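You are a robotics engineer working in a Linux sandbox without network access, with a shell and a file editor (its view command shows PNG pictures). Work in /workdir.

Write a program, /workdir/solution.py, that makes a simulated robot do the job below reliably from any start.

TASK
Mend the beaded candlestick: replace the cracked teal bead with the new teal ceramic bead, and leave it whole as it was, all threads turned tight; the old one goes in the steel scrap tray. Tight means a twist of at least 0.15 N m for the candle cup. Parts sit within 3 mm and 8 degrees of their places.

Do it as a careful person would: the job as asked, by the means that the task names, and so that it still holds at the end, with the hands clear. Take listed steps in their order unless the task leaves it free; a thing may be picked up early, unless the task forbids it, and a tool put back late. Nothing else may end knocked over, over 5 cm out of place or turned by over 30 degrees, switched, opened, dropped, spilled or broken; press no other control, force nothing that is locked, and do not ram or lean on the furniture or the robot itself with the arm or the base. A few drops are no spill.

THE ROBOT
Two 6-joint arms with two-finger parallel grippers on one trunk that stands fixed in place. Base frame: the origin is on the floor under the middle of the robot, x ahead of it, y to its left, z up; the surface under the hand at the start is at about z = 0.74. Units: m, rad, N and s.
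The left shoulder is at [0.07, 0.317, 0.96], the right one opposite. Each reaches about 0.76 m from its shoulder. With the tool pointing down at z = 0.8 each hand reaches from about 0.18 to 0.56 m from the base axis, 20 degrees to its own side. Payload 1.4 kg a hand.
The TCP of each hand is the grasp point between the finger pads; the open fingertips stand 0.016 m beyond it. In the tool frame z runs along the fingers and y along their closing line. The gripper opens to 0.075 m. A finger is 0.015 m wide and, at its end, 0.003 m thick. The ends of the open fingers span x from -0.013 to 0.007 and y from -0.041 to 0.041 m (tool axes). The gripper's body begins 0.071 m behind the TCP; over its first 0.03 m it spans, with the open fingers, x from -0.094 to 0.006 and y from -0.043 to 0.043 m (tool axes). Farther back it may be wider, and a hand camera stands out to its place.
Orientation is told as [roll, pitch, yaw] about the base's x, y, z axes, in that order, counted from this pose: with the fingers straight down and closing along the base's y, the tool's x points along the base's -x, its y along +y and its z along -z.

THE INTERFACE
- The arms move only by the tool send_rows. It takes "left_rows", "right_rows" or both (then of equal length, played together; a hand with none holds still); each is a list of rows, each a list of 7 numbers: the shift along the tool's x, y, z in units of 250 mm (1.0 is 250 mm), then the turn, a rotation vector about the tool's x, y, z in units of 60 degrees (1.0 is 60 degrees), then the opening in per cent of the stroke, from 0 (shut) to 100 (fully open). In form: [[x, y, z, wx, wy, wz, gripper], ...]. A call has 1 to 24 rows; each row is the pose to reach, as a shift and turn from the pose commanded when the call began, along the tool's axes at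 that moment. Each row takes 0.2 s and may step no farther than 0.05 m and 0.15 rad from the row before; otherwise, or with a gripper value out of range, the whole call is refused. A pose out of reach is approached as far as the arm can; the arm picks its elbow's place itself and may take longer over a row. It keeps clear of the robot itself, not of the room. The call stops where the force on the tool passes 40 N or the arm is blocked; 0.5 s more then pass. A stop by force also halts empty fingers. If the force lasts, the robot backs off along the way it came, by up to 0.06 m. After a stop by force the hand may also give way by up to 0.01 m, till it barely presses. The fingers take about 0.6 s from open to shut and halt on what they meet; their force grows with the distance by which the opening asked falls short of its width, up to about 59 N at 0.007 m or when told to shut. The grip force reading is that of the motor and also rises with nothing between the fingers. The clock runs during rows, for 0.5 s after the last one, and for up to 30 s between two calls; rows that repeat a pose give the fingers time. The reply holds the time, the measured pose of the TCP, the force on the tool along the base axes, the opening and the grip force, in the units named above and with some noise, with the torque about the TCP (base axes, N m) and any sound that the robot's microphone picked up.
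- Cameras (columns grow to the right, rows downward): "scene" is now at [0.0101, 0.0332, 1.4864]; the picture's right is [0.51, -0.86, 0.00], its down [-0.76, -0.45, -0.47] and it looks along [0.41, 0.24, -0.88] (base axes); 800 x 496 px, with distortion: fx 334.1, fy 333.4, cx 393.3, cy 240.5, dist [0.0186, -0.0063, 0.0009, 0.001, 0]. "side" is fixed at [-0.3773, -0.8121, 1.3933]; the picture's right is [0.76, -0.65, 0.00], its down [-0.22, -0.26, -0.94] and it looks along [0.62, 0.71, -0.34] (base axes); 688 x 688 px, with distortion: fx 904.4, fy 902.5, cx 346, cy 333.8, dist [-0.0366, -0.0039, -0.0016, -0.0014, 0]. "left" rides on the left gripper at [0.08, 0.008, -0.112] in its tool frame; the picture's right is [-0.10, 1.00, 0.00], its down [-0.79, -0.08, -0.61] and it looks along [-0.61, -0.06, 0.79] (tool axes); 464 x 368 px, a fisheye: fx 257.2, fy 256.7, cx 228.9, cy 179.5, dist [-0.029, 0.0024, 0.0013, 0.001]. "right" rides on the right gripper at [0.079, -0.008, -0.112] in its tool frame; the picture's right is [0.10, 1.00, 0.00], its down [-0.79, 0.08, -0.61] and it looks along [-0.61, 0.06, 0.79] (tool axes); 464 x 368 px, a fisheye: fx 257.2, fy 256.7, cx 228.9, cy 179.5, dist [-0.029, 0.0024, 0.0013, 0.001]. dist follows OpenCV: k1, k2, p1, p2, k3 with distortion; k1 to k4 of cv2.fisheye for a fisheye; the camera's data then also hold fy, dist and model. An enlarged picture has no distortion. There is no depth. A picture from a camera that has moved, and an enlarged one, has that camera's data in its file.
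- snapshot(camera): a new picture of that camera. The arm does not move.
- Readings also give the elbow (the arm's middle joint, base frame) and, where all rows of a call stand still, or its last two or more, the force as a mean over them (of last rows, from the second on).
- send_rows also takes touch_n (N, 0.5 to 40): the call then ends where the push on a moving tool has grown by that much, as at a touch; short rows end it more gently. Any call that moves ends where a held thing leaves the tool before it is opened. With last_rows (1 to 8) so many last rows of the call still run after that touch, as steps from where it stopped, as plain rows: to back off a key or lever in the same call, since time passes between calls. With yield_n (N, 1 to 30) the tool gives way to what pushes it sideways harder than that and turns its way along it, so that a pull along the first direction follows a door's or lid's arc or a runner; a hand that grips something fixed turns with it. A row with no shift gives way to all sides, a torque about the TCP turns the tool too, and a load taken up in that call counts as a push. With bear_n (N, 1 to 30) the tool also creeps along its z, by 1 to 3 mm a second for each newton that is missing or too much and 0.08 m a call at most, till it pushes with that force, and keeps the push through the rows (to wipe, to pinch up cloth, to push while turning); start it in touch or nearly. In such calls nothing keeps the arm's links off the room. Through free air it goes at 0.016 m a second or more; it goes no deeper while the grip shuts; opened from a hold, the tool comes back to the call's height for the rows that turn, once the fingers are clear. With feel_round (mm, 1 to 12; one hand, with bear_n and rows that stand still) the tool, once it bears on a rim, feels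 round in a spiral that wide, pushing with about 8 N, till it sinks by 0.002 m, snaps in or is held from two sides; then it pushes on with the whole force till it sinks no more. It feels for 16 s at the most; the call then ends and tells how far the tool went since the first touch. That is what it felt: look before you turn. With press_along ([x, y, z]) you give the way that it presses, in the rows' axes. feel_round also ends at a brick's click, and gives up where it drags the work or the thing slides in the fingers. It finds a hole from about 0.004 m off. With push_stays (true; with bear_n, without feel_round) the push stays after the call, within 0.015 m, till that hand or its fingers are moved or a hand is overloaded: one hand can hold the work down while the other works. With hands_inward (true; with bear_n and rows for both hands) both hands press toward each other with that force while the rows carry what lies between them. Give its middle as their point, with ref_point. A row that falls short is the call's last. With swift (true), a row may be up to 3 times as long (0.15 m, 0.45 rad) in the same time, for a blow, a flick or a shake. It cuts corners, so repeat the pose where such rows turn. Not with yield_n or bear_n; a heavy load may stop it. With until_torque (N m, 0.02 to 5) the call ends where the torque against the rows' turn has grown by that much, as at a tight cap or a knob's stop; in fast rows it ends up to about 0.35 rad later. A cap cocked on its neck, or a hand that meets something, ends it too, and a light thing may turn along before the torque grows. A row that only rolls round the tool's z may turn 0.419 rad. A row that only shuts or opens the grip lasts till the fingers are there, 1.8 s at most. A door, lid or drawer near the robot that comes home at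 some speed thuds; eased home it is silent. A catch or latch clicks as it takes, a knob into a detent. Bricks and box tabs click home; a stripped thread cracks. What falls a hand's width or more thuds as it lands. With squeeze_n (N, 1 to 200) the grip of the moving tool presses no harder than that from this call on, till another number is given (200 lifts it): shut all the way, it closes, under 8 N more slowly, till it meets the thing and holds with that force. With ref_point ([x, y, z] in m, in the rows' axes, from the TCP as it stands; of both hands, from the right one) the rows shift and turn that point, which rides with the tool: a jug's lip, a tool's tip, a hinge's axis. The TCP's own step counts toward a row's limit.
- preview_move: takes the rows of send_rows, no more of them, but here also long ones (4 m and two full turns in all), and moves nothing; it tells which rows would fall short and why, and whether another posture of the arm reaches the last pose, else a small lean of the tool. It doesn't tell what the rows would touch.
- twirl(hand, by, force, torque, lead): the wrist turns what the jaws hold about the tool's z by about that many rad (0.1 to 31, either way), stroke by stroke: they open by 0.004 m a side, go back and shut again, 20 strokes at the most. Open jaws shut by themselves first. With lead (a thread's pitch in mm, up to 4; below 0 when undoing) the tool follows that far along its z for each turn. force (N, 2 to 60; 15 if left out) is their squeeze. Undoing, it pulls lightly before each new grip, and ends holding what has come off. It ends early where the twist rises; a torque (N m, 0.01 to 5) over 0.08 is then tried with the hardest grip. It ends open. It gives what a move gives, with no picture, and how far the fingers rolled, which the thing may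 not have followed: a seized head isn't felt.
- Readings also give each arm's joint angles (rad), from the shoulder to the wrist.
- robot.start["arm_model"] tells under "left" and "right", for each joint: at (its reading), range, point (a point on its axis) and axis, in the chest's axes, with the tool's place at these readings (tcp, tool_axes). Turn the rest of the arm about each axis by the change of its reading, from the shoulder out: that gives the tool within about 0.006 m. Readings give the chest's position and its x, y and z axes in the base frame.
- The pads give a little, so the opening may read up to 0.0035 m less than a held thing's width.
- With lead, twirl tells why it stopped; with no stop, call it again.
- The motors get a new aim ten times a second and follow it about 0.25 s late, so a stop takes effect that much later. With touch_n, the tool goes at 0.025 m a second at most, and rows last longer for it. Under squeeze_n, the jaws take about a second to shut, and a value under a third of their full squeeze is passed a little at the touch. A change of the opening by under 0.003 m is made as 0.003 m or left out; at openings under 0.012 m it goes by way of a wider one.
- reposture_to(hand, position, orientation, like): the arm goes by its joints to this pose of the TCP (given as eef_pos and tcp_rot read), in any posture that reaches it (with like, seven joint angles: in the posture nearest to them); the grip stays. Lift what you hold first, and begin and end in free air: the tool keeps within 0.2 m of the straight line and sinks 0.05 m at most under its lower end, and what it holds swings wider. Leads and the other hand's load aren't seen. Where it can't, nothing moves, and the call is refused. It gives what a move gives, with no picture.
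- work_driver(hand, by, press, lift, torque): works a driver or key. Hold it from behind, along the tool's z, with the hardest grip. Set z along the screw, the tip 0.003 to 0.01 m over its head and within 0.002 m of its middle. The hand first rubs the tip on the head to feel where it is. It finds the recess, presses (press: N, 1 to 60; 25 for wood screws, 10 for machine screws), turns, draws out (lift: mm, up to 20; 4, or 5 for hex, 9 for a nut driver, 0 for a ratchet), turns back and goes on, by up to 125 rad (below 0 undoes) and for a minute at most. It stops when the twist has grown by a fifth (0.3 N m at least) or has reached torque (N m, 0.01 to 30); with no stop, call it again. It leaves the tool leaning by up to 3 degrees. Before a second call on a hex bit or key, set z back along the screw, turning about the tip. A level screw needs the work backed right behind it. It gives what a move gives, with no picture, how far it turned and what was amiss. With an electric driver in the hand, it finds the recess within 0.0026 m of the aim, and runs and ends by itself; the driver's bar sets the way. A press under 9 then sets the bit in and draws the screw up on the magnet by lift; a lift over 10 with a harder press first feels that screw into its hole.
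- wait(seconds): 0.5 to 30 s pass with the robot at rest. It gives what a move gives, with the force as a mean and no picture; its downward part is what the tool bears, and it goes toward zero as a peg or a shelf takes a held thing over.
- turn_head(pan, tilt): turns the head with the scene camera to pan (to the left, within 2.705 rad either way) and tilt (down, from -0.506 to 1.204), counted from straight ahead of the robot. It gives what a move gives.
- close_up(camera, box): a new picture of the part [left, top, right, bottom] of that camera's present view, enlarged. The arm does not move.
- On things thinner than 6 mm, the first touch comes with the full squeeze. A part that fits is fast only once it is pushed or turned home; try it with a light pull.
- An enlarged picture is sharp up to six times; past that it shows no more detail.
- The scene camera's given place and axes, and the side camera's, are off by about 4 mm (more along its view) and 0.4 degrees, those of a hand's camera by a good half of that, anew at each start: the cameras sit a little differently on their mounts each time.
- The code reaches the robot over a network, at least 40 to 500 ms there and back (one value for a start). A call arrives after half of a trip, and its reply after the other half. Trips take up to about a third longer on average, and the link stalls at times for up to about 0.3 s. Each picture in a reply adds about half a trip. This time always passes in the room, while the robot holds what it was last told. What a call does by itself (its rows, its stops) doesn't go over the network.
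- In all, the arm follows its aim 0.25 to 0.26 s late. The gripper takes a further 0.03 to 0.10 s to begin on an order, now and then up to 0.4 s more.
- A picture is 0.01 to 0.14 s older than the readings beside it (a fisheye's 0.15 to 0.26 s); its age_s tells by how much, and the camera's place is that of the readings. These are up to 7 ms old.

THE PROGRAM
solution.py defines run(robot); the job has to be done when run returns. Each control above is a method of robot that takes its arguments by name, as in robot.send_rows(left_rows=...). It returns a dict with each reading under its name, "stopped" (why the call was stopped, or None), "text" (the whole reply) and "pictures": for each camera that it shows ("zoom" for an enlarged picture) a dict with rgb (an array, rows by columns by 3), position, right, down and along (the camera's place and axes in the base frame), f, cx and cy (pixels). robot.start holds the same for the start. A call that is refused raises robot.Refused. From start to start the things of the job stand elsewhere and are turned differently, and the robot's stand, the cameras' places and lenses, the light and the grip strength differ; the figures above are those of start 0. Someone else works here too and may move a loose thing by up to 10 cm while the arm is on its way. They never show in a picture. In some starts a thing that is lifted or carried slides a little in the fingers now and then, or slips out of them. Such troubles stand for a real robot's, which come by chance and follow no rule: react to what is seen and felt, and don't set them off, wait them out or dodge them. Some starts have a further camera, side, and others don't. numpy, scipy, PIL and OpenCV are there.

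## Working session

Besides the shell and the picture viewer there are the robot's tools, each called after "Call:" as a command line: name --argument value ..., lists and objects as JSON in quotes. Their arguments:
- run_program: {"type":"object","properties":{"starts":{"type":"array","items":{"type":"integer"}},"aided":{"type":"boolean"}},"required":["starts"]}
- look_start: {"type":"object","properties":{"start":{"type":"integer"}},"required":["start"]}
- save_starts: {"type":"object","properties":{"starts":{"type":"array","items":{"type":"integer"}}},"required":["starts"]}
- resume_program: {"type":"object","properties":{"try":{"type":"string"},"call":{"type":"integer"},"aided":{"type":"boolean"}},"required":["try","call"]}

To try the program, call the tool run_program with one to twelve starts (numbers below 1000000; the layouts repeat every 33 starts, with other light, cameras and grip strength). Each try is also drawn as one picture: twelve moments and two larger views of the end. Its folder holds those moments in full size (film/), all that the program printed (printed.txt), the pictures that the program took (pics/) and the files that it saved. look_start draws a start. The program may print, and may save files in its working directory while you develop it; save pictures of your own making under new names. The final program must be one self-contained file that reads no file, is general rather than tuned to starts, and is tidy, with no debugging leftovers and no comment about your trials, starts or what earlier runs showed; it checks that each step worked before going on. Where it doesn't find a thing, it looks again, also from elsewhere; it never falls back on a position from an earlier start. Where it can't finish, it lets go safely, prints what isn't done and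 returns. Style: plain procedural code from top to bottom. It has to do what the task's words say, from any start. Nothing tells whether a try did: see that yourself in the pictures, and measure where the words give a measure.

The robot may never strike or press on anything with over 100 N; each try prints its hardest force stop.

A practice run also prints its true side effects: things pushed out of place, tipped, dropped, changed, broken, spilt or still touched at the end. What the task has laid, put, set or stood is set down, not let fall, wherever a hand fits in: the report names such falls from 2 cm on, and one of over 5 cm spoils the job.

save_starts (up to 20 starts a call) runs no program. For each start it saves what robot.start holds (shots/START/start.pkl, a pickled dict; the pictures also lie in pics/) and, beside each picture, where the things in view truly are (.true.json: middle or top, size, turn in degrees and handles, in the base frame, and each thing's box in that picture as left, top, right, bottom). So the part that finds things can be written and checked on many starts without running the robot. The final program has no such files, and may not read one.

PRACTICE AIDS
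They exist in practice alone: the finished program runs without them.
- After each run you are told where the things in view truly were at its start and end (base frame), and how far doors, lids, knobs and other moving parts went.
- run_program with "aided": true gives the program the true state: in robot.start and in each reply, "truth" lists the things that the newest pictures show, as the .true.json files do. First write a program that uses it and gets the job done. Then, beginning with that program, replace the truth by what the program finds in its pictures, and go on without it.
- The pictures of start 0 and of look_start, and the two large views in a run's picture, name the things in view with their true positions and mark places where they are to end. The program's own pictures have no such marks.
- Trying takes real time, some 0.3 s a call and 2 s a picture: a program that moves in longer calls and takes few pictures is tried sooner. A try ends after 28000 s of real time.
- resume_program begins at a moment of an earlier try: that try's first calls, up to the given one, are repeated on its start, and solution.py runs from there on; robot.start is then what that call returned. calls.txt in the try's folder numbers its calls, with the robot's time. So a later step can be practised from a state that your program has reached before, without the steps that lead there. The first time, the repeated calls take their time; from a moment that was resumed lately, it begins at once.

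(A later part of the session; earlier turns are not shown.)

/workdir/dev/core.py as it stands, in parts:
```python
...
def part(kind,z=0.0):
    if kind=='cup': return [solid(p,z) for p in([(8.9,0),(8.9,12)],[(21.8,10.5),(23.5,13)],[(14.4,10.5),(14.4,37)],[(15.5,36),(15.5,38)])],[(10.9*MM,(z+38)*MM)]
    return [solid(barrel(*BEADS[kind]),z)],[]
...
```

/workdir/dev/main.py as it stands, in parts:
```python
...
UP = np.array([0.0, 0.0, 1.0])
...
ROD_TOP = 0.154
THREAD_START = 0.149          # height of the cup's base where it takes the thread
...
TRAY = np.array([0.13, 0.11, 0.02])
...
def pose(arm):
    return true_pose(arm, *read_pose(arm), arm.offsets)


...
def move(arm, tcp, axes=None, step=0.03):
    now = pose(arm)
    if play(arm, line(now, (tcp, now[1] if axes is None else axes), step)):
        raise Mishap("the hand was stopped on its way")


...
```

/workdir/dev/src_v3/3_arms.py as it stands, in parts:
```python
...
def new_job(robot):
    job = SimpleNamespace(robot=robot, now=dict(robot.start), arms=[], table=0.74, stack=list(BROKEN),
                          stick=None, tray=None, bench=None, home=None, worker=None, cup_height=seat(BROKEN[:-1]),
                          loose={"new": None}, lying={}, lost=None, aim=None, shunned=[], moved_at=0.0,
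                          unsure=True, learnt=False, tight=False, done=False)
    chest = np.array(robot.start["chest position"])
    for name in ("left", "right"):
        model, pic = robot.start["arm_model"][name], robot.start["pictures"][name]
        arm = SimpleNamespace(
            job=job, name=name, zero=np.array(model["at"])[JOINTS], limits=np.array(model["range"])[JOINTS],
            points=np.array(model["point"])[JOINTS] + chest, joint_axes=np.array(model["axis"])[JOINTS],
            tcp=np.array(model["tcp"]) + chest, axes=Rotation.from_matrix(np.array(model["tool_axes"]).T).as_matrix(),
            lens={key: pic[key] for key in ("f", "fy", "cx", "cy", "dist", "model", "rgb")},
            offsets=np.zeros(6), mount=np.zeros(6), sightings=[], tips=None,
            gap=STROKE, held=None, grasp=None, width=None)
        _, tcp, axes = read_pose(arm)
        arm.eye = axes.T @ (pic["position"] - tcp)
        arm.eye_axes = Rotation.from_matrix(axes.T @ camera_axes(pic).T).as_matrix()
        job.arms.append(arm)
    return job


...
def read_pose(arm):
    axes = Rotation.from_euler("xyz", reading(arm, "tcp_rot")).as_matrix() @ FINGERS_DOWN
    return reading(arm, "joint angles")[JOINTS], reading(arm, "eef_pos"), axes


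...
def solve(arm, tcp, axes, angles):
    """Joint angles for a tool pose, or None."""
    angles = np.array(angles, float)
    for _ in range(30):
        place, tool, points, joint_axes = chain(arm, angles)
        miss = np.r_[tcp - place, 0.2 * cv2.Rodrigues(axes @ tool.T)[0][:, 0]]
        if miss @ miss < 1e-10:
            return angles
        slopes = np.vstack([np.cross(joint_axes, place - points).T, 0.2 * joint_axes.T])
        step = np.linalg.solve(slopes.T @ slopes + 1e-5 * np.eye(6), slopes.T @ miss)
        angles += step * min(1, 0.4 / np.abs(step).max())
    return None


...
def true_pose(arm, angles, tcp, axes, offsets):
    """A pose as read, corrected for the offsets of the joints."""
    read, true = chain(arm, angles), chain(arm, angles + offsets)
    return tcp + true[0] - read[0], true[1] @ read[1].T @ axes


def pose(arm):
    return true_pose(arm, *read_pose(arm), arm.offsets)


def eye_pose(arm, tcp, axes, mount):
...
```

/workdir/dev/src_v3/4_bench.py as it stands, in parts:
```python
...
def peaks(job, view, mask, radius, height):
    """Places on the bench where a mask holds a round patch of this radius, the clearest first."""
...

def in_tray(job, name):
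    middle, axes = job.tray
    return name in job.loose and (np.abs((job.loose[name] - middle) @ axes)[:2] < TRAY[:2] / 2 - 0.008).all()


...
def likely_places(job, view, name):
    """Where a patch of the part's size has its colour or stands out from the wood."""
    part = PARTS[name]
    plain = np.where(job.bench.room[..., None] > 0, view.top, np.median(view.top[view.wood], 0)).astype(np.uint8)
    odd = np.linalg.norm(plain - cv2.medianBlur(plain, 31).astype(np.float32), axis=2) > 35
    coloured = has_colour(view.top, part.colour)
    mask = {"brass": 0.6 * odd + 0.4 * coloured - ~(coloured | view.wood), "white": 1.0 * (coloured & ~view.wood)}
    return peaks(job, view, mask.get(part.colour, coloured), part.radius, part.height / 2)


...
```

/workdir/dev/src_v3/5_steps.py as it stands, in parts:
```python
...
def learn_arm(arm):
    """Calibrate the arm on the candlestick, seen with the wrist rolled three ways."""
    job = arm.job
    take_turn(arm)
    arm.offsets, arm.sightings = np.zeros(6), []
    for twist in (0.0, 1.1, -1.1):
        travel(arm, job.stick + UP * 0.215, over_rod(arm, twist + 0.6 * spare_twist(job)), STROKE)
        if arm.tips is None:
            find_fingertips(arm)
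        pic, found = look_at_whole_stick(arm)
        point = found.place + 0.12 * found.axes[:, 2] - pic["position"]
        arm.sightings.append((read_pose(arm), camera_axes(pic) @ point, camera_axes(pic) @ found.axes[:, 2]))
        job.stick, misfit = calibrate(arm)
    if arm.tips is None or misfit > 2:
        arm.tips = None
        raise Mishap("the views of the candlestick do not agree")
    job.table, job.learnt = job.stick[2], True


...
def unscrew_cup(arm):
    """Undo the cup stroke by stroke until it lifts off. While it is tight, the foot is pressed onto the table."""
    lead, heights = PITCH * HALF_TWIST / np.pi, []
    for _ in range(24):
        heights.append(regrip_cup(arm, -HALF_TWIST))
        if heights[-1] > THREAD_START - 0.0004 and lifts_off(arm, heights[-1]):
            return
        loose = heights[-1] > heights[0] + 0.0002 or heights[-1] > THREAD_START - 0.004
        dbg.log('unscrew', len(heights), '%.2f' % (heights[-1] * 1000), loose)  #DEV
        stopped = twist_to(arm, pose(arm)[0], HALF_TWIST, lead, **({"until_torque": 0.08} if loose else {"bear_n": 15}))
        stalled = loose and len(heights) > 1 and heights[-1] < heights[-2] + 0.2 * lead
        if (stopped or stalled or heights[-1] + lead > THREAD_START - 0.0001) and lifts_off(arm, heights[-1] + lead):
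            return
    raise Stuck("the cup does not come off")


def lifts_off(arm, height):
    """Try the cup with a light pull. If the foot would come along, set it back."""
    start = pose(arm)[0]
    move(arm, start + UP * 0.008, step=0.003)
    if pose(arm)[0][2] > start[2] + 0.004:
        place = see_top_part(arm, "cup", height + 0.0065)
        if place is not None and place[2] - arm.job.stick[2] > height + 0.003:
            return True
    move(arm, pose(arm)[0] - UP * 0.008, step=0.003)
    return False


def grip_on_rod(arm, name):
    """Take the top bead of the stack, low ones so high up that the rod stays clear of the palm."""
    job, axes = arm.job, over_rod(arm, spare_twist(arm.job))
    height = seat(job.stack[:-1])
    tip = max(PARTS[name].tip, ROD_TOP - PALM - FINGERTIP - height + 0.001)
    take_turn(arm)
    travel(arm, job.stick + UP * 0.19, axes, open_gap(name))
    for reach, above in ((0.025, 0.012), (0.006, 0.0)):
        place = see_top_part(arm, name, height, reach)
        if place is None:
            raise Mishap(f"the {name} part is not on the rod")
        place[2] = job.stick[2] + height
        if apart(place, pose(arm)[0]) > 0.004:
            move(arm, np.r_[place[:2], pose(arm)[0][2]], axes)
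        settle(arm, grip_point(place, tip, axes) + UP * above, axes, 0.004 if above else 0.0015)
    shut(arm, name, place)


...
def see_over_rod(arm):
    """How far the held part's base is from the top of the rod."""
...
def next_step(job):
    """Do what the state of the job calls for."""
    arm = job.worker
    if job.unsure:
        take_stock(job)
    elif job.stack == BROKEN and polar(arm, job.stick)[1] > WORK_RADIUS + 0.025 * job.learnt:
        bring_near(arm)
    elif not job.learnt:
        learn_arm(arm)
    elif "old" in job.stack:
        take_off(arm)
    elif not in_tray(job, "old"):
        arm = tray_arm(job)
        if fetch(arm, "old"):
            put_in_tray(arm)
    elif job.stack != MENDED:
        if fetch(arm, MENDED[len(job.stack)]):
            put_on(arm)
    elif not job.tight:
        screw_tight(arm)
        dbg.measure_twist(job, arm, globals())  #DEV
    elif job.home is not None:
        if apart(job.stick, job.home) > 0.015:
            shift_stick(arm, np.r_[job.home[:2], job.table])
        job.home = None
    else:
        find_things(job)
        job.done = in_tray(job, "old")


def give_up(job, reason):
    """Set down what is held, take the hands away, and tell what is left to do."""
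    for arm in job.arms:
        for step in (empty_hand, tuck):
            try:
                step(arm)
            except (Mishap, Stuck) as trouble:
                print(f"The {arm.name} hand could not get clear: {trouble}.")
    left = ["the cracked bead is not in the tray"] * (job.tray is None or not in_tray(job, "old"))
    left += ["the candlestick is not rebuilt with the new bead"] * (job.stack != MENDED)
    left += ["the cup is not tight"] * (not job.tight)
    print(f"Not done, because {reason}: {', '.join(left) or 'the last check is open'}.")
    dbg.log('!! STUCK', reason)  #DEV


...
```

Call:
run_program --starts '[3,7,25,30]' --aided true

```text
start 3: the program ran to its end; ended at 398 s after 198 calls; force stops 0; side effects: w stick cup on the floor; picture: runs/021_start3/film.png
truly, at the start (base frame, m): candlestick foot middle [0.302, 0.135, 0.817], turned -96.0 degrees; blue ceramic bead middle [0.302, 0.135, 0.774], turned -96.0 degrees; brass spacer middle [0.302, 0.135, 0.793], turned -96.0 degrees; teal ceramic bead middle [0.468, 0.277, 0.755], turned 176.0 degrees; brass spacer middle [0.302, 0.135, 0.836], turned -96.0 degrees; red melon bead middle [0.302, 0.135, 0.853], turned -96.0 degrees; white ceramic bead middle [0.302, 0.135, 0.874], turned -96.0 degrees; candle cup middle [0.302, 0.135, 0.902], turned -96.0 degrees; cracked teal bead middle [0.302, 0.135, 0.814], turned -96.0 degrees; w scrap tray top [0.44, -0.1, 0.744], turned -90.0 degrees; steel scrap tray middle [0.44, -0.1, 0.75], turned -90.0 degrees; leaflet middle [0.659, 0.124, 0.873], turned -82.0 degrees; pack of steel rods middle [0.825, -0.28, 0.77], turned -87.0 degrees
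truly, at the end (base frame, m): candlestick foot middle [0.292, 0.128, 0.817], turned -90.0 degrees; blue ceramic bead middle [0.292, 0.128, 0.774], turned -90.0 degrees; brass spacer middle [0.292, 0.128, 0.793], turned -90.0 degrees; teal ceramic bead middle [0.468, 0.277, 0.755], turned 176.0 degrees; brass spacer middle [0.292, 0.128, 0.836], turned -90.0 degrees; red melon bead middle [0.292, 0.128, 0.853], turned -90.0 degrees; white ceramic bead middle [0.291, 0.128, 0.874], turned -91.0 degrees; candle cup middle [-0.014, 0.308, 0.02], turned -169.0 degrees; cracked teal bead middle [0.292, 0.128, 0.814], turned -90.0 degrees; w scrap tray top [0.44, -0.1, 0.744], turned -90.0 degrees
Looking again, because the cup is not on the rod.
Looking again, because the cup is not on the rod.
Looking again, because the cup is not on the rod.
Looking again, because the cup is not on the rod.
Looking again, because the cup is not on the rod.
Looking again, because the cup is not on the rod.
Looking again, because the cup is not on the rod.
Looking again, because the cup is not on the rod.
Looking again, because the cup is not on the rod.
Looking again, because the cup is not on the rod.
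Looking again, because the cup is not on the rod.
Looking again, because the cup is not on the rod.
Not done, because the cup is not on the rod: the cracked bead is not in the tray, the candlestick is not rebuilt with the new bead, the cup is not tight.

start 7: the program ran to its end; ended at 678 s after 371 calls; force stops 0; side effects: none; picture: runs/021_start7/film.png
truly, at the start (base frame, m): candlestick foot middle [0.547, 0.19, 0.817], turned -42.0 degrees; blue ceramic bead middle [0.547, 0.19, 0.774], turned -42.0 degrees; brass spacer middle [0.547, 0.19, 0.793], turned -42.0 degrees; teal ceramic bead middle [0.385, 0.101, 0.755], turned -94.0 degrees; brass spacer middle [0.547, 0.19, 0.836], turned -42.0 degrees; red melon bead middle [0.547, 0.19, 0.853], turned -42.0 degrees; white ceramic bead middle [0.547, 0.19, 0.874], turned -42.0 degrees; candle cup middle [0.547, 0.19, 0.902], turned -42.0 degrees; cracked teal bead middle [0.547, 0.19, 0.814], turned -42.0 degrees; w scrap tray top [0.518, -0.039, 0.744], turned -35.0 degrees; steel scrap tray middle [0.518, -0.039, 0.75], turned -35.0 degrees
truly, at the end (base frame, m): candlestick foot middle [0.55, 0.191, 0.817], turned -38.0 degrees; blue ceramic bead middle [0.55, 0.191, 0.774], turned -38.0 degrees; brass spacer middle [0.55, 0.191, 0.793], turned -38.0 degrees; teal ceramic bead middle [0.55, 0.191, 0.814], turned -68.0 degrees; brass spacer middle [0.551, 0.191, 0.836], turned -39.0 degrees; red melon bead middle [0.55, 0.191, 0.853], turned -40.0 degrees; white ceramic bead middle [0.551, 0.191, 0.874], turned -39.0 degrees; candle cup middle [0.55, 0.191, 0.902], turned -23.0 degrees; cracked teal bead middle [0.529, -0.046, 0.759], turned -42.0 degrees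; w scrap tray top [0.518, -0.039, 0.744], turned -35.0 degrees
Done: the new bead is on, the cup is tight and the cracked bead is in the tray.

start 25: the program ran to its end; ended at 494 s after 211 calls; force stops 0; side effects: w stick cup on the floor; picture: runs/021_start25/film.png
truly, at the start (base frame, m): candlestick foot middle [0.454, -0.085, 0.817], turned -74.0 degrees; blue ceramic bead middle [0.454, -0.085, 0.774], turned -74.0 degrees; brass spacer middle [0.454, -0.085, 0.793], turned -74.0 degrees; teal ceramic bead middle [0.529, 0.11, 0.755], turned 150.0 degrees; brass spacer middle [0.454, -0.085, 0.836], turned -74.0 degrees; red melon bead middle [0.454, -0.085, 0.853], turned -74.0 degrees; white ceramic bead middle [0.454, -0.085, 0.874], turned -74.0 degrees; candle cup middle [0.454, -0.085, 0.902], turned -74.0 degrees; cracked teal bead middle [0.454, -0.085, 0.814], turned -74.0 degrees; w scrap tray top [0.311, -0.311, 0.744], turned -135.0 degrees; steel scrap tray middle [0.311, -0.311, 0.75], turned -135.0 degrees; leaflet middle [0.665, -0.297, 0.873], turned -145.0 degrees
truly, at the end (base frame, m): candlestick foot middle [0.394, -0.133, 0.817], turned -63.0 degrees; blue ceramic bead middle [0.394, -0.133, 0.774], turned -63.0 degrees; brass spacer middle [0.394, -0.133, 0.793], turned -63.0 degrees; teal ceramic bead middle [0.529, 0.11, 0.755], turned 150.0 degrees; brass spacer middle [0.394, -0.133, 0.836], turned -63.0 degrees; red melon bead middle [0.394, -0.133, 0.853], turned -63.0 degrees; white ceramic bead middle [0.394, -0.133, 0.874], turned -63.0 degrees; candle cup middle [0.04, 0.37, 0.02], turned -108.0 degrees; cracked teal bead middle [0.394, -0.133, 0.814], turned -63.0 degrees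; w scrap tray top [0.311, -0.311, 0.744], turned -135.0 degrees; steel scrap tray middle [0.311, -0.311, 0.75], turned -135.0 degrees; pack of steel rods middle [0.456, -0.711, 0.77], turned -132.0 degrees
Looking again, because the cup is not on the rod.
Looking again, because the cup is not on the rod.
Looking again, because the cup is not on the rod.
Looking again, because the cup is not on the rod.
Looking again, because the cup is not on the rod.
Looking again, because the cup is not on the rod.
Looking again, because the cup is not on the rod.
Looking again, because the cup is not on the rod.
Looking again, because the cup is not on the rod.
Looking again, because the cup is not on the rod.
Looking again, because the cup is not on the rod.
Looking again, because the cup is not on the rod.
Not done, because the cup is not on the rod: the cracked bead is not in the tray, the candlestick is not rebuilt with the new bead, the cup is not tight.

start 30: the program ran to its end; ended at 753 s after 392 calls; force stops 0; side effects: none; picture: runs/021_start30/film.png
truly, at the start (base frame, m): candlestick foot middle [0.45, 0.218, 0.817], turned -106.0 degrees; blue ceramic bead middle [0.45, 0.218, 0.774], turned -106.0 degrees; brass spacer middle [0.45, 0.218, 0.793], turned -106.0 degrees; teal ceramic bead middle [0.421, 0.377, 0.755], turned 72.0 degrees; brass spacer middle [0.45, 0.218, 0.836], turned -106.0 degrees; red melon bead middle [0.45, 0.218, 0.853], turned -106.0 degrees; white ceramic bead middle [0.45, 0.218, 0.874], turned -106.0 degrees; candle cup middle [0.45, 0.218, 0.902], turned -106.0 degrees; cracked teal bead middle [0.45, 0.218, 0.814], turned -106.0 degrees; w scrap tray top [0.619, 0.173, 0.744], turned 93.0 degrees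; steel scrap tray middle [0.619, 0.173, 0.75], turned 93.0 degrees
truly, at the end (base frame, m): candlestick foot middle [0.44, 0.225, 0.817], turned -105.0 degrees; blue ceramic bead middle [0.44, 0.225, 0.774], turned -105.0 degrees; brass spacer middle [0.44, 0.225, 0.793], turned -105.0 degrees; teal ceramic bead middle [0.44, 0.225, 0.814], turned -15.0 degrees; brass spacer middle [0.44, 0.225, 0.836], turned -81.0 degrees; red melon bead middle [0.44, 0.225, 0.853], turned -59.0 degrees; white ceramic bead middle [0.44, 0.225, 0.874], turned -105.0 degrees; candle cup middle [0.44, 0.225, 0.902], turned -38.0 degrees; cracked teal bead middle [0.615, 0.194, 0.759], turned -80.0 degrees; w scrap tray top [0.619, 0.173, 0.744], turned 93.0 degrees
Looking again, because the new part is not where it was.
Done: the new bead is on, the cup is tight and the cracked bead is in the tray.
```

```bash
cd /workdir; for s in 3 25; do echo == $s; n=$(grep -a -n 'MISHAP' runs/021_start$s/log.txt | head -1 | cut -d: -f1); sed -n "$((n-48)),$((n+2))p" runs/021_start$s/log.txt | cut -c1-230; done
```

```text
== 3
    #75 t147 l p[289.2 131.5 923.8] e[-0.1  0.3  0.9] a0.3 y-140 F[ 1 -2  0] Tz0.01 g47.4/0   
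    #76 t149 l p[288.9 131.2 924.1] e[-0.3 -0.3  0.3] a0.2 y-140 F[0 0 0] Tz-0.03 g28.1/50 {'squeeze_n': 50}  
unscrew 9 147.86 True
    #77 t154 l p[289.2 131.6 923.8] e[ 0.3  0.4 -0.9] a0.1 y66 F[ 2 -1  2] Tz-0.01 g28.1/50 {'until_torque': 0.08}  
    #78 t155 l p[289.7 131.7 923.7] e[ 0.5  0.1 -0.1] a0.0 y66 F[-2  0  0] Tz-0.03 g47.0/0   
    #79 t156 l p[289.8 129.6 926.5] e[ 0.1 -1.4 -0.5] a0.1 y66 F[-2  2 -1] Tz-0.02 g47.0/0   
    #80 t159 l p[289.  132.8 927.5] e[-0.7  1.7  0.5] a0.1 y-139 F[-2  2  0] Tz0.05 g47.0/0 {'swift': True}  
      TRUE candle cup [0.3   0.133 0.907] tilt 0 yaw -40.0
   stick [289.3 131.6 741.9] 0.65
   top cup [ -0.09   0.3  148.28] expected 147.9
   is cup score 0.62 colour 1.00
    #82 t161 l p[289.3 132.  924.3] e[0.1 0.1 1.1] a0.0 y-139 F[ 1 -2  1] Tz0.02 g47.0/0   
    #83 t162 l p[289.5 131.2 923.3] e[ 0.2 -0.8 -1. ] a0.2 y-139 F[-2  1  0] Tz-0.04 g28.5/46 {'squeeze_n': 50}  
unscrew 10 148.28 True
    #84 t167 l p[289.8 130.8 923.5] e[ 0.3 -0.4 -0.4] a0.1 y66 F[ 1 -1  0] Tz-0.03 g28.5/46 {'until_torque': 0.08}  
    #85 t168 l p[288.9 130.6 923.4] e[-0.9 -0.2 -0.1] a0.3 y66 F[ 3 -2  1] Tz-0.06 g47.4/0   
    #86 t169 l p[289.6 131.4 927.1] e[ 0.4 -0.2 -0.1] a0.1 y67 F[ 0  1 -1] Tz-0.03 g47.4/0   
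    #87 t172 l p[289.6 132.8 928.7] e[0.3 1.2 1.5] a0.3 y-139 F[ 2 -1  0] Tz0.05 g47.4/0 {'swift': True}  
      TRUE candle cup [0.3   0.133 0.908] tilt 0 yaw 165.0
   stick [289.1 130.5 742. ] 0.65
   top cup [ -0.23   0.34 148.99] expected 148.3
   is cup score 0.63 colour 1.00
    #89 t173 l p[289.  130.6 923.8] e[ 0.1 -0.3 -0.3] a0.2 y-140 F[0 1 2] Tz-0.04 g47.4/0   
    #90 t175 l p[289.2 130.9 923.7] e[ 0.2  0.4 -0.1] a0.0 y-140 F[0 0 0] Tz-0.03 g28.5/50 {'squeeze_n': 50}  
    #91 t176 l p[284.3 128.9 926. ] e[-4.9 -2.  -5.7] a1.5 y-140 F[ -1   1 -12] Tz-0.01 g28.5/49   
    #92 t177 l p[284.4 130.4 924.1] e[0.2 1.5 6.1] a0.2 y-140 F[-3 -4  8] Tz-0.02 g28.5/50   
unscrew 11 148.99 True
    #93 t183 l p[282.  127.9 924.5] e[-2.4 -2.5 -0.2] a1.0 y65 F[ 0 -2  0] Tz-0.03 g28.5/49 {'until_torque': 0.08}  
    #94 t184 l p[287.1 130.1 930.1] e[ 5.1  2.2 -2.4] a1.8 y66 F[ 0  0 -2] Tz-0.05 g28.5/49   
      TRUE candlestick foot [0.292 0.128 0.817] tilt 0 yaw -90.0
      TRUE blue ceramic bead [0.292 0.128 0.774] tilt 0 yaw -90.0
      TRUE brass spacer [0.292 0.128 0.793] tilt 0 yaw -90.0
      TRUE brass spacer hi [0.292 0.128 0.836] tilt 0 yaw -90.0
      TRUE red melon bead [0.292 0.128 0.853] tilt 0 yaw -90.0
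      TRUE white ceramic bead [0.292 0.128 0.874] tilt 0 yaw -90.0
      TRUE candle cup [0.298 0.132 0.915] tilt 1 yaw 11.0
      TRUE cracked teal bead [0.292 0.128 0.814] tilt 0 yaw -90.0
   stick [280.8 126.6 740.8] 0.69
   top cup [  6.68   3.8  156.13] expected 156.1
   is cup score 0.61 colour 1.00
    #96 t186 l p[287.9 129.9 927. ] e[ 0.8 -0.2  4.9] a0.2 y66 F[2 0 9] Tz0.01 g28.5/50   
    #97 t187 l p[288.7 130.5 924.1] e[ 0.9  0.6 -2.9] a0.2 y66 F[-2  1 -1] Tz0.02 g47.7/0   
    #98 t188 l p[281.5 126.2 926.8] e[ 0.7 -0.4  0. ] a0.1 y66 F[ 2 -1  0] Tz-0.04 g47.7/0   
    #99 t192 l p[280.3 126.7 925.9] e[-0.5  0.2 -0.9] a0.1 y-141 F[ 2 -2  0] Tz0.05 g47.7/0 {'swift': True}  ['heard: thud, thud']
      TRUE candle cup [-0.014  0.308  0.02 ] tilt 107 yaw -169.0
   stick [280.6 125.7 742.4] 0.65
   top cup [ -0.79   6.73 146.52] expected 149.0
   is cup score 0.14 colour 0.00
!! MISHAP the cup is not on the rod
    #101 t194 l p[280.2 126.7 950.8] e[-0.1  0.  -0.2] a0.0 y-141 F[ 0  0 -1] Tz-0.02 g47.7/0   
    #102 t199 l p[151.3 529.9 999.8] e[ 1.3 -0.1 -1.3] a0.3 y-0 F[-1 -2 -1] Tz-0.04 g47.7/0   
== 25
    #88 t204 r p[ 382.5 -130.3  919.8] e[ 0.3 -1.1 -0.1] a0.3 y-76 F[3 0 1] Tz0.00 g47.5/0   
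    #89 t205 r p[ 382.9 -129.6  919.4] e[ 0.4  0.7 -0.4] a0.3 y-76 F[-1 -1  0] Tz-0.03 g28.5/55 {'squeeze_n': 50}  
unscrew 9 147.36 True
    #90 t211 r p[ 383.2 -129.6  921.1] e[0.3 0.  1.1] a0.3 y131 F[4 2 1] Tz-0.07 g28.5/55 {'until_torque': 0.08}  
    #91 t213 r p[ 383.1 -129.5  920.9] e[-0.1  0.1 -0.2] a0.1 y131 F[1 2 1] Tz-0.03 g47.5/0   
    #92 t214 r p[ 381.6 -129.3  923.1] e[-0.8  0.1 -0.9] a0.2 y131 F[-2 -2 -2] Tz0.06 g47.5/0   
    #93 t218 r p[ 382.7 -130.   925.4] e[ 0.4 -0.6  1.5] a0.3 y-75 F[3 1 0] Tz0.04 g47.5/0 {'swift': True}  
      TRUE candle cup [ 0.39  -0.127  0.907] tilt 0 yaw -19.0
   stick [ 383.6 -129.5  740.2] 0.75
   top cup [ -0.32  -0.35 148.09] expected 147.4
   is cup score 0.73 colour 1.00
    #95 t220 r p[ 382.7 -128.5  920.5] e[-0.6  1.4 -0.8] a0.3 y-76 F[1 1 0] Tz0.03 g47.5/0   
    #96 t222 r p[ 382.9 -128.9  921.1] e[ 0.2 -0.5  0.6] a0.1 y-76 F[0 0 0] Tz0.02 g28.5/55 {'squeeze_n': 50}  
unscrew 10 148.09 True
    #97 t228 r p[ 382.8 -128.7  922.1] e[-0.1  0.2  0.5] a0.3 y131 F[5 2 2] Tz-0.07 g28.5/55 {'until_torque': 0.08}  
    #98 t229 r p[ 382.9 -128.9  922.2] e[ 0.1 -0.2  0.1] a0.1 y131 F[-1  1  0] Tz0.01 g47.5/0   
    #99 t230 r p[ 383.4 -129.7  924.1] e[-0.2 -0.2 -1.1] a0.1 y131 F[-2  0 -1] Tz0.00 g47.5/0   
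    #100 t234 r p[ 384.3 -129.8  925.9] e[ 0.7 -0.3  0.6] a0.4 y-75 F[1 0 0] Tz0.06 g47.5/0 {'swift': True}  
      TRUE candle cup [ 0.39  -0.127  0.908] tilt 0 yaw -173.0
   stick [ 383.5 -130.   740.1] 0.74
   top cup [ -0.24  -0.17 148.61] expected 148.1
   is cup score 0.73 colour 1.00
    #102 t236 r p[ 383.  -129.9  921.4] e[-0.2  0.2 -0.4] a0.1 y-75 F[2 0 1] Tz0.00 g47.5/0   
    #103 t238 r p[ 383.  -129.8  921.4] e[-0.1  0.1 -0. ] a0.1 y-76 F[1 0 0] Tz-0.02 g28.5/55 {'squeeze_n': 50}  
    #104 t239 r p[ 382.3 -134.5  924.4] e[-0.6 -4.7 -4.9] a1.6 y-76 F[ -4   0 -12] Tz0.02 g28.5/55   
    #105 t241 r p[ 381.6 -134.6  921.9] e[-0.7 -0.1  5.5] a0.3 y-76 F[ 4 -2  4] Tz-0.01 g28.5/55   
unscrew 11 148.61 True
    #106 t248 r p[ 385.1 -133.5  922.7] e[3.5 1.1 0.2] a1.2 y130 F[4 2 0] Tz-0.02 g28.5/54 {'until_torque': 0.08}  
    #107 t250 r p[ 382.5 -131.3  929.1] e[-2.6  2.2 -1.6] a1.1 y130 F[ 0  0 -2] Tz0.00 g28.5/55   
      TRUE candlestick foot [ 0.394 -0.133  0.817] tilt 0 yaw -63.0
      TRUE blue ceramic bead [ 0.394 -0.133  0.774] tilt 0 yaw -63.0
      TRUE brass spacer [ 0.394 -0.133  0.793] tilt 0 yaw -63.0
      TRUE brass spacer hi [ 0.394 -0.133  0.836] tilt 0 yaw -63.0
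      TRUE red melon bead [ 0.394 -0.133  0.853] tilt 0 yaw -63.0
      TRUE white ceramic bead [ 0.394 -0.133  0.874] tilt 0 yaw -63.0
      TRUE candle cup [ 0.39  -0.13   0.915] tilt 1 yaw 33.0
      TRUE cracked teal bead [ 0.394 -0.133  0.814] tilt 0 yaw -63.0
   stick [ 387.1 -135.2  741.1] 0.67
   top cup [ -4.32   3.64 155.48] expected 155.7
   is cup score 0.59 colour 1.00
    #109 t253 r p[ 382.  -131.9  925.8] e[-0.5 -0.6  4.7] a0.5 y130 F[2 2 9] Tz0.03 g28.5/55   
    #110 t254 r p[ 381.7 -131.7  923. ] e[-0.3  0.2 -2.8] a0.6 y130 F[1 0 2] Tz-0.01 g47.5/0   ['heard: thud']
    #111 t255 r p[ 388.5 -134.3  926.1] e[ 1.4  0.9 -0.6] a0.3 y130 F[-2 -1 -1] Tz-0.04 g47.5/0   
    #112 t259 r p[ 386.5 -134.1  926.1] e[-0.7  1.  -0.6] a0.4 y-76 F[5 1 0] Tz0.03 g47.5/0 {'swift': True}  
      TRUE candle cup [0.04 0.37 0.02] tilt 107 yaw -108.0
   stick [ 387.4 -136.   740.3] 0.74
   top cup [ -2.2   -4.48 150.83] expected 148.6
   is cup score 0.13 colour 0.00
!! MISHAP the cup is not on the rod
    #114 t261 r p[ 386.4 -132.9  948.8] e[-0.   1.2 -1.2] a0.2 y-76 F[ 0  0 -3] Tz0.04 g47.5/0   
    #115 t266 r p[ 148.4 -530.1 1001.5] e[-1.6 -0.2  1.6] a0.1 y-0 F[ 1 -2  1] Tz-0.04 g47.5/0   
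```

```bash
cd /workdir; python3 - <<'EOF'
p='/workdir/dev/src/5_steps.py'
s=open(p).read()
a=s.index('def lifts_off'); b=s.index('def grip_on_rod')
s=s[:a]+'''def lifts_off(arm, height):
    """Try the cup with a light pull. If the foot would come along, set it back without a push to the side."""
    start = pose(arm)[0]
    move(arm, start + UP * 0.007, step=0.003)
    went = pose(arm)[0] - start
    if went[2] > 0.002 and ROD_TOP + see_over_rod(arm)[2] > height + 0.0015:
        return True
    move(arm, pose(arm)[0] + np.r_[went[:2], -0.007], step=0.003)
    return False


'''+s[b:]
s=s.replace("if heights[-1] > THREAD_START - 0.0004 and lifts_off","if heights[-1] > THREAD_START - 0.0001 and lifts_off")
open(p,'w').write(s)
EOF
cat dev/bad.py; for s in 7 30; do echo == $s; grep -a -E '^(==|!!|tight|screw|unscrew|calib|tips|whole|spot)|TEXT|heard' runs/021_start$s/log.txt | cut -c1-150 | awk '/^(un)?screw/{printf "%s ", $3; next} {print}'; done
```

```text
import re,sys,numpy as np
for f in sys.argv[1:]:
    print('==',f); ctx=''
    for l in open(f+'/log.txt'):
        if l.startswith(('==','!!','screw','unscrew','tight')): ctx=l.strip()[:40]
        if l.startswith('!!'): print(l.strip())
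        m=re.search(r'#(\d+) t(\d+) . p\[(.*?)\] e\[(.*?)\] a(\S+) y(\S+) F\[(.*?)\]',l)
        if m:
            e=np.array(m.group(4).split(),float); F=np.array(m.group(7).split(),float)
            if np.linalg.norm(e)>7 or np.linalg.norm(F)>12 or float(m.group(5))>2.5: print(ctx,'|',l.strip()[:260])
== 7
spot stick [551.9 191.  743.8] 0.55 0.69 4
spot tray [523.8 -38.9 740. ] 150.0 0.97
spot new [390. 103. 740.] 2 [389.7 102.  740.4]
== shift stick [552. 191. 740.] [435. 230. 740.]
tips [-3.6  0.8 -0.7] 0.87
calib [0. 0. 0. 0. 0. 0.] [ 3.5 -0.7  0.6] [0.01 0.04 0.01] [551.9 191.  740. ] rms 0.28
whole [555.7 187.9 742. ] [-1.41  0.6 ] 0.71
whole [554.4 187.9 741.7] [-1.46  0.65] 0.71
whole [437.2 227.8 740.3] [-1.12  0.46] 0.71
whole [433.6 225.2 738.7] [-0.71  1.  ] 0.69
calib [0.   0.   0.01 0.85 0.84 0.  ] [ 3.5 -0.8  0.6] [-0.    0.06  0.01] [427.7 232.1 739.3] rms 0.28
whole [429.8 233.3 739.2] [-0.53 -0.14] 0.67
calib [ 0.   -0.02  0.03  1.    0.45 -0.5 ] [ 3.6 -1.5  0.6] [-0.38  0.01  0.01] [426.8 231.7 739.6] rms 0.48
whole [429.8 230.  739.5] [-0.08  0.12] 0.69
calib [ 0.   -0.11  0.19  0.95  0.52  1.26] [ 3.6 -1.4  0.6] [-0.31  0.05  0.01] [427.1 230.7 739.4] rms 0.64
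== take off cup
142.91 143.29 143.97 144.57 145.09 145.63 146.25 146.76 147.29 148.02 148.47 == set cup left [390. 335. 739.] [0.11 0.  ]
== take off white
== set white left [495. 320. 739.] [0.05 0.  ]
== take off red
== set red left [450. 410. 739.] [0.27 0.  ]
== take off spacer
== set spacer left [495. 140. 739.] [0.05 0.  ]
== take off old
spot tray [515.4 -45.5 739.4] 140.0 0.95
== set old left [515. -45. 741.] [-0.25  0.45]
== pick new left [390. 102. 740.] [-0.54  0.  ] [0. 0. 1.]
== put on new
== pick spacer left [495. 140. 739.] [0.05 0.  ] [0. 0. 1.]
== put on spacer
== pick red left [450. 410. 739.] [0.27 0.  ] [0. 0. 1.]
== put on red
== pick white left [495. 320. 739.] [0.05 0.  ] [0. 0. 1.]
== put on white
== pick cup left [390. 335. 739.] [0.11 0.  ] [0. 0. 1.]
== put on cup
149.00 148.71 148.20 147.34 146.87 146.32 145.65 145.17 144.54 144.04 143.55 143.13 tight? 143.11 True turned 0.02
== shift stick [425. 228. 739.] [551. 190. 739.]
whole [426.6 227.3 739.1] [-0.19 -0.07] 0.67
whole [426.9 227.3 738.8] [-0.13  0.  ] 0.67
whole [547.6 192.1 739.9] [-0.27 -0.06] 0.68
spot stick [554.7 192.4 743.1] 0.54 0.67 4
spot tray [523.9 -38.9 739.4] 150.0 0.97
spot old [515. -45. 741.] 1 [535.1 -46.3 740.3]
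== 30
spot stick [447.4 214.  733.5] 0.59 0.68 4
spot tray [609.  165.5 740. ] 90.0 0.97
spot new [417. 370. 740.] 3 [415.9 369.7 738.9]
== shift stick [447. 214. 740.] [435. 230. 740.]
tips [-2.7 -2.3  1.6] 0.90
calib [0. 0. 0. 0. 0. 0.] [ 2.7  2.2 -1.6] [-0.02  0.02 -0.02] [447.4 214.  740. ] rms 0.30
whole [436.1 223.8 739. ] [ 3.72 -0.33] 0.69
whole [437.1 221.8 738.4] [3.84 0.1 ] 0.70
whole [425.7 229.2 738.7] [ 3.88 -0.26] 0.71
whole [426.3 228.6 738.8] [ 3.78 -0.24] 0.71
calib [ 0.   -0.2  -0.17 -3.32  0.47  0.01] [ 2.7  2.1 -1.6] [-0.03 -0.03 -0.02] [455.2 226.3 738.6] rms 0.47
whole [454.4 227.  738.6] [0.22 0.18] 0.65
calib [ 0.   -0.28 -0.17 -3.26  0.69 -0.08] [ 2.9  2.5 -1.5] [ 0.15 -0.05 -0.03] [454.9 227.7 739. ] rms 0.55
whole [454.9 227.9 739.2] [ 0.11 -0.06] 0.69
calib [ 0.   -0.27 -0.17 -3.3   0.65  0.12] [ 2.9  2.4 -1.5] [ 0.09 -0.05 -0.03] [455.2 227.4 739.1] rms 0.52
== take off cup
142.93 143.38 144.15 144.56 145.06 145.66 146.19 146.85 147.46 147.99 148.58 == set cup left [420. 110. 739.] [0.31 0.  ]
== take off white
== set white left [510. 335. 739.] [-0.72  0.  ]
== take off red
== set red left [420. 470. 739.] [1.24 0.  ]
== take off spacer
== set spacer left [375. 305. 739.] [0.82 0.  ]
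== take off old
spot tray [633.9 176.  739.1] 90.0 0.98
== set old left [622. 196. 741.] [0.22 0.45]
== pick new left [416. 370. 740.] [0.19 0.  ] [0. 0. 1.]
!! MISHAP the new part is not where it was
spot stick [437.3 220.6 733.9] 0.61 0.62 1
spot tray [609.  167.9 739.1] 90.0 0.96
spot new [436. 379. 739.] 1 None
spot cup [420. 110. 739.] 1 None
spot white [510. 335. 739.] 1 None
spot red [420. 470. 739.] 1 [402.3 458.8 738.5]
spot spacer [375. 305. 739.] 1 None
spot old [622. 196. 741.] 1 [608.6 188.7 740.7]
spot new [488. 421. 739.] 3 [487.  419.3 738.2]
spot cup [398. 107. 739.] 26 [398.7 104.9 737.5]
spot white [647. 220. 739.] 18 None
spot white [578. 217. 739.] 18 None
spot white [581. 119. 739.] 18 None
spot white [576. 168. 739.] 18 None
spot white [650. 173. 739.] 18 None
spot white [662. 128. 739.] 18 None
spot spacer [355. 298. 739.] 56 [356.5 297.3 738.9]
spot white [510. 335. 739.] 1 None
spot white [578. 215. 739.] 15 None
spot white [647. 220. 739.] 15 None
spot white [581. 119. 739.] 15 None
spot white [578. 163. 739.] 15 None
spot white [652. 176. 739.] 15 None
spot white [657. 124. 739.] 15 None
spot white [510. 335. 739.] 1 [488.4 323.6 738.6]
== pick new left [487. 419. 739.] [1.07 0.  ] [0. 0. 1.]
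== put on new
== pick spacer left [356. 297. 739.] [0.39 0.  ] [0. 0. 1.]
== put on spacer
== pick red left [402. 459. 739.] [0.43 0.  ] [0. 0. 1.]
== put on red
== pick white left [488. 324. 739.] [-0.74  0.  ] [0. 0. 1.]
== put on white
== pick cup left [399. 105. 739.] [-0.52  0.  ] [0. 0. 1.]
== put on cup
149.00 148.66 147.98 147.51 147.03 146.35 145.76 145.16 144.60 144.15 143.69 143.24 tight? 142.98 True turned 0.03
spot stick [437.5 221.3 732.9] 0.59 0.64 4
spot tray [609.  167.9 739.1] 90.0 0.97
spot old [609. 189. 739.] 1 [610.2 189.3 738.9]
```

```bash
cd /workdir; cat > dev/t_abs.py <<'EOF'
import re,glob,sys,numpy as np
sys.path.insert(0,'/workdir/dev')
seen=set()
for run in sorted(glob.glob('/workdir/runs/01[6-9]*')+glob.glob('/workdir/runs/021*'))[::-1]:
    s=run.split('start')[1]
    if s in seen: continue
    try: L=open(run+'/log.txt',errors='ignore').read().split('\n')[:3000]
    except: continue
    arr=lambda t:np.array(t.split(),float)
    true=tcp=None; first=None; head=None; cal=None; n=0
    for i,l in enumerate(L):
        m=re.search(r'TRUE candlestick foot \[(.*?)\]',l)
        if m: true=arr(m.group(1))*1000
        m=re.search(r' p\[(.*?)\]',l)
        if m: tcp=arr(m.group(1))
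        m=re.match(r'whole \[(.*?)\] \[(.*?)\] (\S+)',l)
        if m and L[i+1].startswith('calib') and first is None: first=(arr(m.group(1)),arr(m.group(2)),tcp)
        if l.startswith('calib') and first is not None:
            n+=1; cal=[arr(x) for x in re.findall(r'\[(.*?)\]',l)]
            if n==3: break
    if n<3: continue
    seen.add(s)
    p,t,tcp=first; about=p[:2]+np.radians(t)*(tcp[2]-p[2])
    print('%3s tilt %-14s raw %-14s aboutTCP %-14s calib %-14s z raw %.1f cal %.1f off %s'%(s,t,np.round(p[:2]-true[:2],1),np.round(about-true[:2],1),np.round(cal[3][:2]-true[:2],1),p[2],cal[3][2],cal[0]))
EOF
python3 dev/t_abs.py
```

```text
  7 tilt [-0.71  1.  ]  raw [ 1.6 -4.8]    aboutTCP [-1.1 -1. ]    calib [-4.9  0.7]    z raw 738.7 cal 739.4 off [ 0.   -0.11  0.19  0.95  0.52  1.26]
 30 tilt [ 3.78 -0.24]  raw [-13.7   3.6]  aboutTCP [0.5 2.7]      calib [15.2  2.4]    z raw 738.8 cal 739.1 off [ 0.   -0.27 -0.17 -3.3   0.65  0.12]
  3 tilt [-2.53  0.96]  raw [  7.5 -10.5]  aboutTCP [-2.  -6.9]    calib [-12.2  -1.9]  z raw 740.1 cal 741.0 off [ 0.    0.11  0.15  2.62 -0.4   0.23]
 25 tilt [-0.82 -2.49]  raw [ 1.5 15.4]    aboutTCP [-1.6  6. ]    calib [-7.4 -2.3]    z raw 738.9 cal 740.0 off [0.   0.03 0.13 2.09 1.68 0.78]
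  6 tilt [0.57 1.05]    raw [-1.1 -3.2]    aboutTCP [1.  0.7]      calib [0.5 2.7]      z raw 738.9 cal 740.1 off [-0.   -0.15  0.02  0.24  1.34  2.43]
  4 tilt [ 0.83 -0.21]  raw [-2.5  3.1]    aboutTCP [0.7 2.3]      calib [3.7 0.6]      z raw 739.4 cal 738.9 off [-0.   -0.08 -0.03 -0.77  0.35  0.59]
 28 tilt [ 0.4  -1.55]  raw [-1.8  4.8]    aboutTCP [-0.3 -1. ]    calib [ 1.4 -2. ]    z raw 739.4 cal 739.8 off [-0.   -0.1  -0.01 -0.45 -1.52 -3.57]
 27 tilt [1.35 0.93]    raw [-5.6 -7. ]    aboutTCP [-0.5 -3.5]    calib [ 5.9 -2. ]    z raw 740.5 cal 740.1 off [ 0.   -0.06 -0.04 -1.42 -0.07 -2.9 ]
  2 tilt [1.93 0.62]    raw [-7. -1.]      aboutTCP [0.4 1.4]      calib [6.5 2.1]      z raw 738.1 cal 738.7 off [-0.   -0.2  -0.06 -1.34  0.92  0.98]
 13 tilt [ 1.46 -0.09]  raw [-5.1  1.5]    aboutTCP [0.4 1.2]      calib [ 4.9 -0.4]    z raw 738.8 cal 739.2 off [-0.   -0.17 -0.04 -1.01  0.19  0.21]
 16 tilt [-2.  -1.1]    raw [6.3 9. ]      aboutTCP [-1.3  4.8]    calib [-9.9  1.4]    z raw 739.5 cal 740.4 off [ 0.    0.05  0.18  2.13 -0.25  1.4 ]
  1 tilt [-0.29 -0.21]  raw [1.3 0.3]      aboutTCP [ 0.2 -0.5]    calib [-1.7 -1.8]    z raw 739.5 cal 739.7 off [ 0.   -0.05  0.07  0.37 -0.3   0.66]
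  0 tilt [1.6  0.22]    raw [-4.8 -3.7]    aboutTCP [ 1.3 -2.9]    calib [5.8 3.6]      z raw 738.9 cal 739.5 off [ 0.   -0.17 -0.04 -1.36 -0.15 -5.93]
```

```bash
cd /workdir; cat > dev/t_abs2.py <<'EOF'
import re,glob,sys,numpy as np
N={'cup':'candle cup','white':'white ceramic bead','red':'red melon bead','spacer':'brass spacer hi','new':'teal ceramic bead','old':'cracked teal bead'}
for run in sys.argv[1:]:
    L=open(run+'/log.txt',errors='ignore').read().split('\n'); T={}; arr=lambda t:np.array(t.split(),float); name=None; print(run)
    for i,l in enumerate(L):
        m=re.search(r'TRUE (.*?) \[(.*?)\]',l)
        if m: T[m.group(1)]=arr(m.group(2))*1000
        m=re.match(r'== pick (\w+) (\w+)',l)
        if m: name=m.group(1); hand=m.group(2); k=0
        m=re.match(r'   at \[(.*?)\]',l)
        if m and name:
            k+=1; p=arr(m.group(1)); print('  %-7s%-6s%d r %.0f at %s err %s z %.1f'%(name,hand,k,np.hypot(p[0]-60,p[1]-(300 if hand=='left' else -300)),np.round(T[N[name]][:2]),np.round(p[:2]-T[N[name]][:2],1),p[2])) if k==2 else None
        m=re.match(r'   stick \[(.*?)\]',l)
        if m: st=arr(m.group(1)); sterr=st[:2]-T['candlestick foot'][:2]
        if l.startswith('== put on white'): print('  stick',st,np.round(sterr,1))
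EOF
python3 dev/t_abs2.py runs/021_start30 runs/021_start7 runs/017_start16 runs/018_start27
```

```text
runs/021_start30
  new    left  2 r 379 at [492. 427.] err [-60.  -54.6] z 739.0
  new    left  2 r 466 at [492. 427.] err [15.1  5.4] z 740.6
  spacer left  2 r 315 at [361. 303.] err [14.2  2.3] z 739.1
  red    left  2 r 399 at [406. 467.] err [14.1  5. ] z 739.9
  white  left  2 r 451 at [494. 330.] err [15.8  3.2] z 739.8
  stick [454.2 226.9 739.8] [14.2  1.9]
  cup    left  2 r 406 at [404. 109.] err [15.3  1.7] z 739.5
runs/021_start7
  new    left  2 r 378 at [385. 101.] err [-5.1 -1.6] z 740.3
  spacer left  2 r 463 at [500. 141.] err [-5.3 -0.8] z 740.9
  red    left  2 r 405 at [456. 408.] err [-5.9  2. ] z 741.1
  white  left  2 r 432 at [497. 318.] err [-5.   2.3] z 740.4
  stick [425.9 228.5 739.6] [-6.1 -1.5]
  cup    left  2 r 332 at [395. 333.] err [-5.   1.4] z 739.8
runs/017_start16
  stick [346.4 -87.  740.8] [-10.6   2. ]
runs/018_start27
  stick [ 397.9 -116.5  739.7] [ 5.9 -3.5]
```

```bash
cd /workdir; python3 - <<'EOF'
def sub(p,a,b):
    s=open(p).read(); assert s.count(a)==1,(p,a,s.count(a)); open(p,'w').write(s.replace(a,b))
A='/workdir/dev/src/3_arms.py'; B='/workdir/dev/src/4_bench.py'; S='/workdir/dev/src/5_steps.py'
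sub(A,"offsets=np.zeros(6), mount=np.zeros(6), sightings","offsets=np.zeros(6), shift=np.zeros(3), mount=np.zeros(6), sightings")
sub(A,"miss = np.r_[tcp - place, 0.2","miss = np.r_[tcp - arm.shift - place, 0.2")
sub(A,"""def pose(arm):
    return true_pose(arm, *read_pose(arm), arm.offsets)
""","""def pose(arm):
    tcp, axes = true_pose(arm, *read_pose(arm), arm.offsets)
    return tcp + arm.shift, axes
""")
sub(S,"""    \"\"\"Calibrate the arm on the candlestick, seen with the wrist rolled three ways.\"\"\"
    job = arm.job
""","""    \"\"\"Calibrate the arm on the candlestick, seen with the wrist rolled three ways, and tie it to the map there.\"\"\"
    job, mapped = arm.job, arm.job.stick
""")
sub(S,"""    job.table, job.learnt = job.stick[2], True
""","""    arm.shift = np.clip(mapped - job.stick, -0.02, 0.02) * [1, 1, 0]
    job.stick, job.table, job.learnt = job.stick + arm.shift, job.stick[2], True
""")
sub(B,"""def in_tray(job, name):
    middle, axes = job.tray
    return name in job.loose and (np.abs((job.loose[name] - middle) @ axes)[:2] < TRAY[:2] / 2 - 0.008).all()
""","""def over_tray(job, place, margin):
    return job.tray is not None and (np.abs((place - job.tray[0]) @ job.tray[1])[:2] < TRAY[:2] / 2 + margin).all()


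def scrapped(job):
    return "old" in job.loose and over_tray(job, job.loose["old"], -0.008)
""")
sub(B,"""    return peaks(job, view, mask.get(part.colour, coloured), part.radius, part.height / 2)
""","""    places = peaks(job, view, mask.get(part.colour, coloured), part.radius, part.height / 2)
    return sorted(places, key=lambda place: name == "white" and over_tray(job, place, 0.005))
""")
sub(S,'elif not in_tray(job, "old"):','elif not scrapped(job):')
sub(S,'job.done = in_tray(job, "old")','job.done = scrapped(job)')
sub(S,'(job.tray is None or not in_tray(job, "old"))','(not scrapped(job))')
EOF
grep -n in_tray dev/src/*.py; sh dev/build.sh
```

```text
dev/src/5_steps.py:153:def put_in_tray(arm):
dev/src/5_steps.py:356:        put_in_tray(arm)
dev/src/5_steps.py:500:            put_in_tray(arm)
1565 ../solution.py
```

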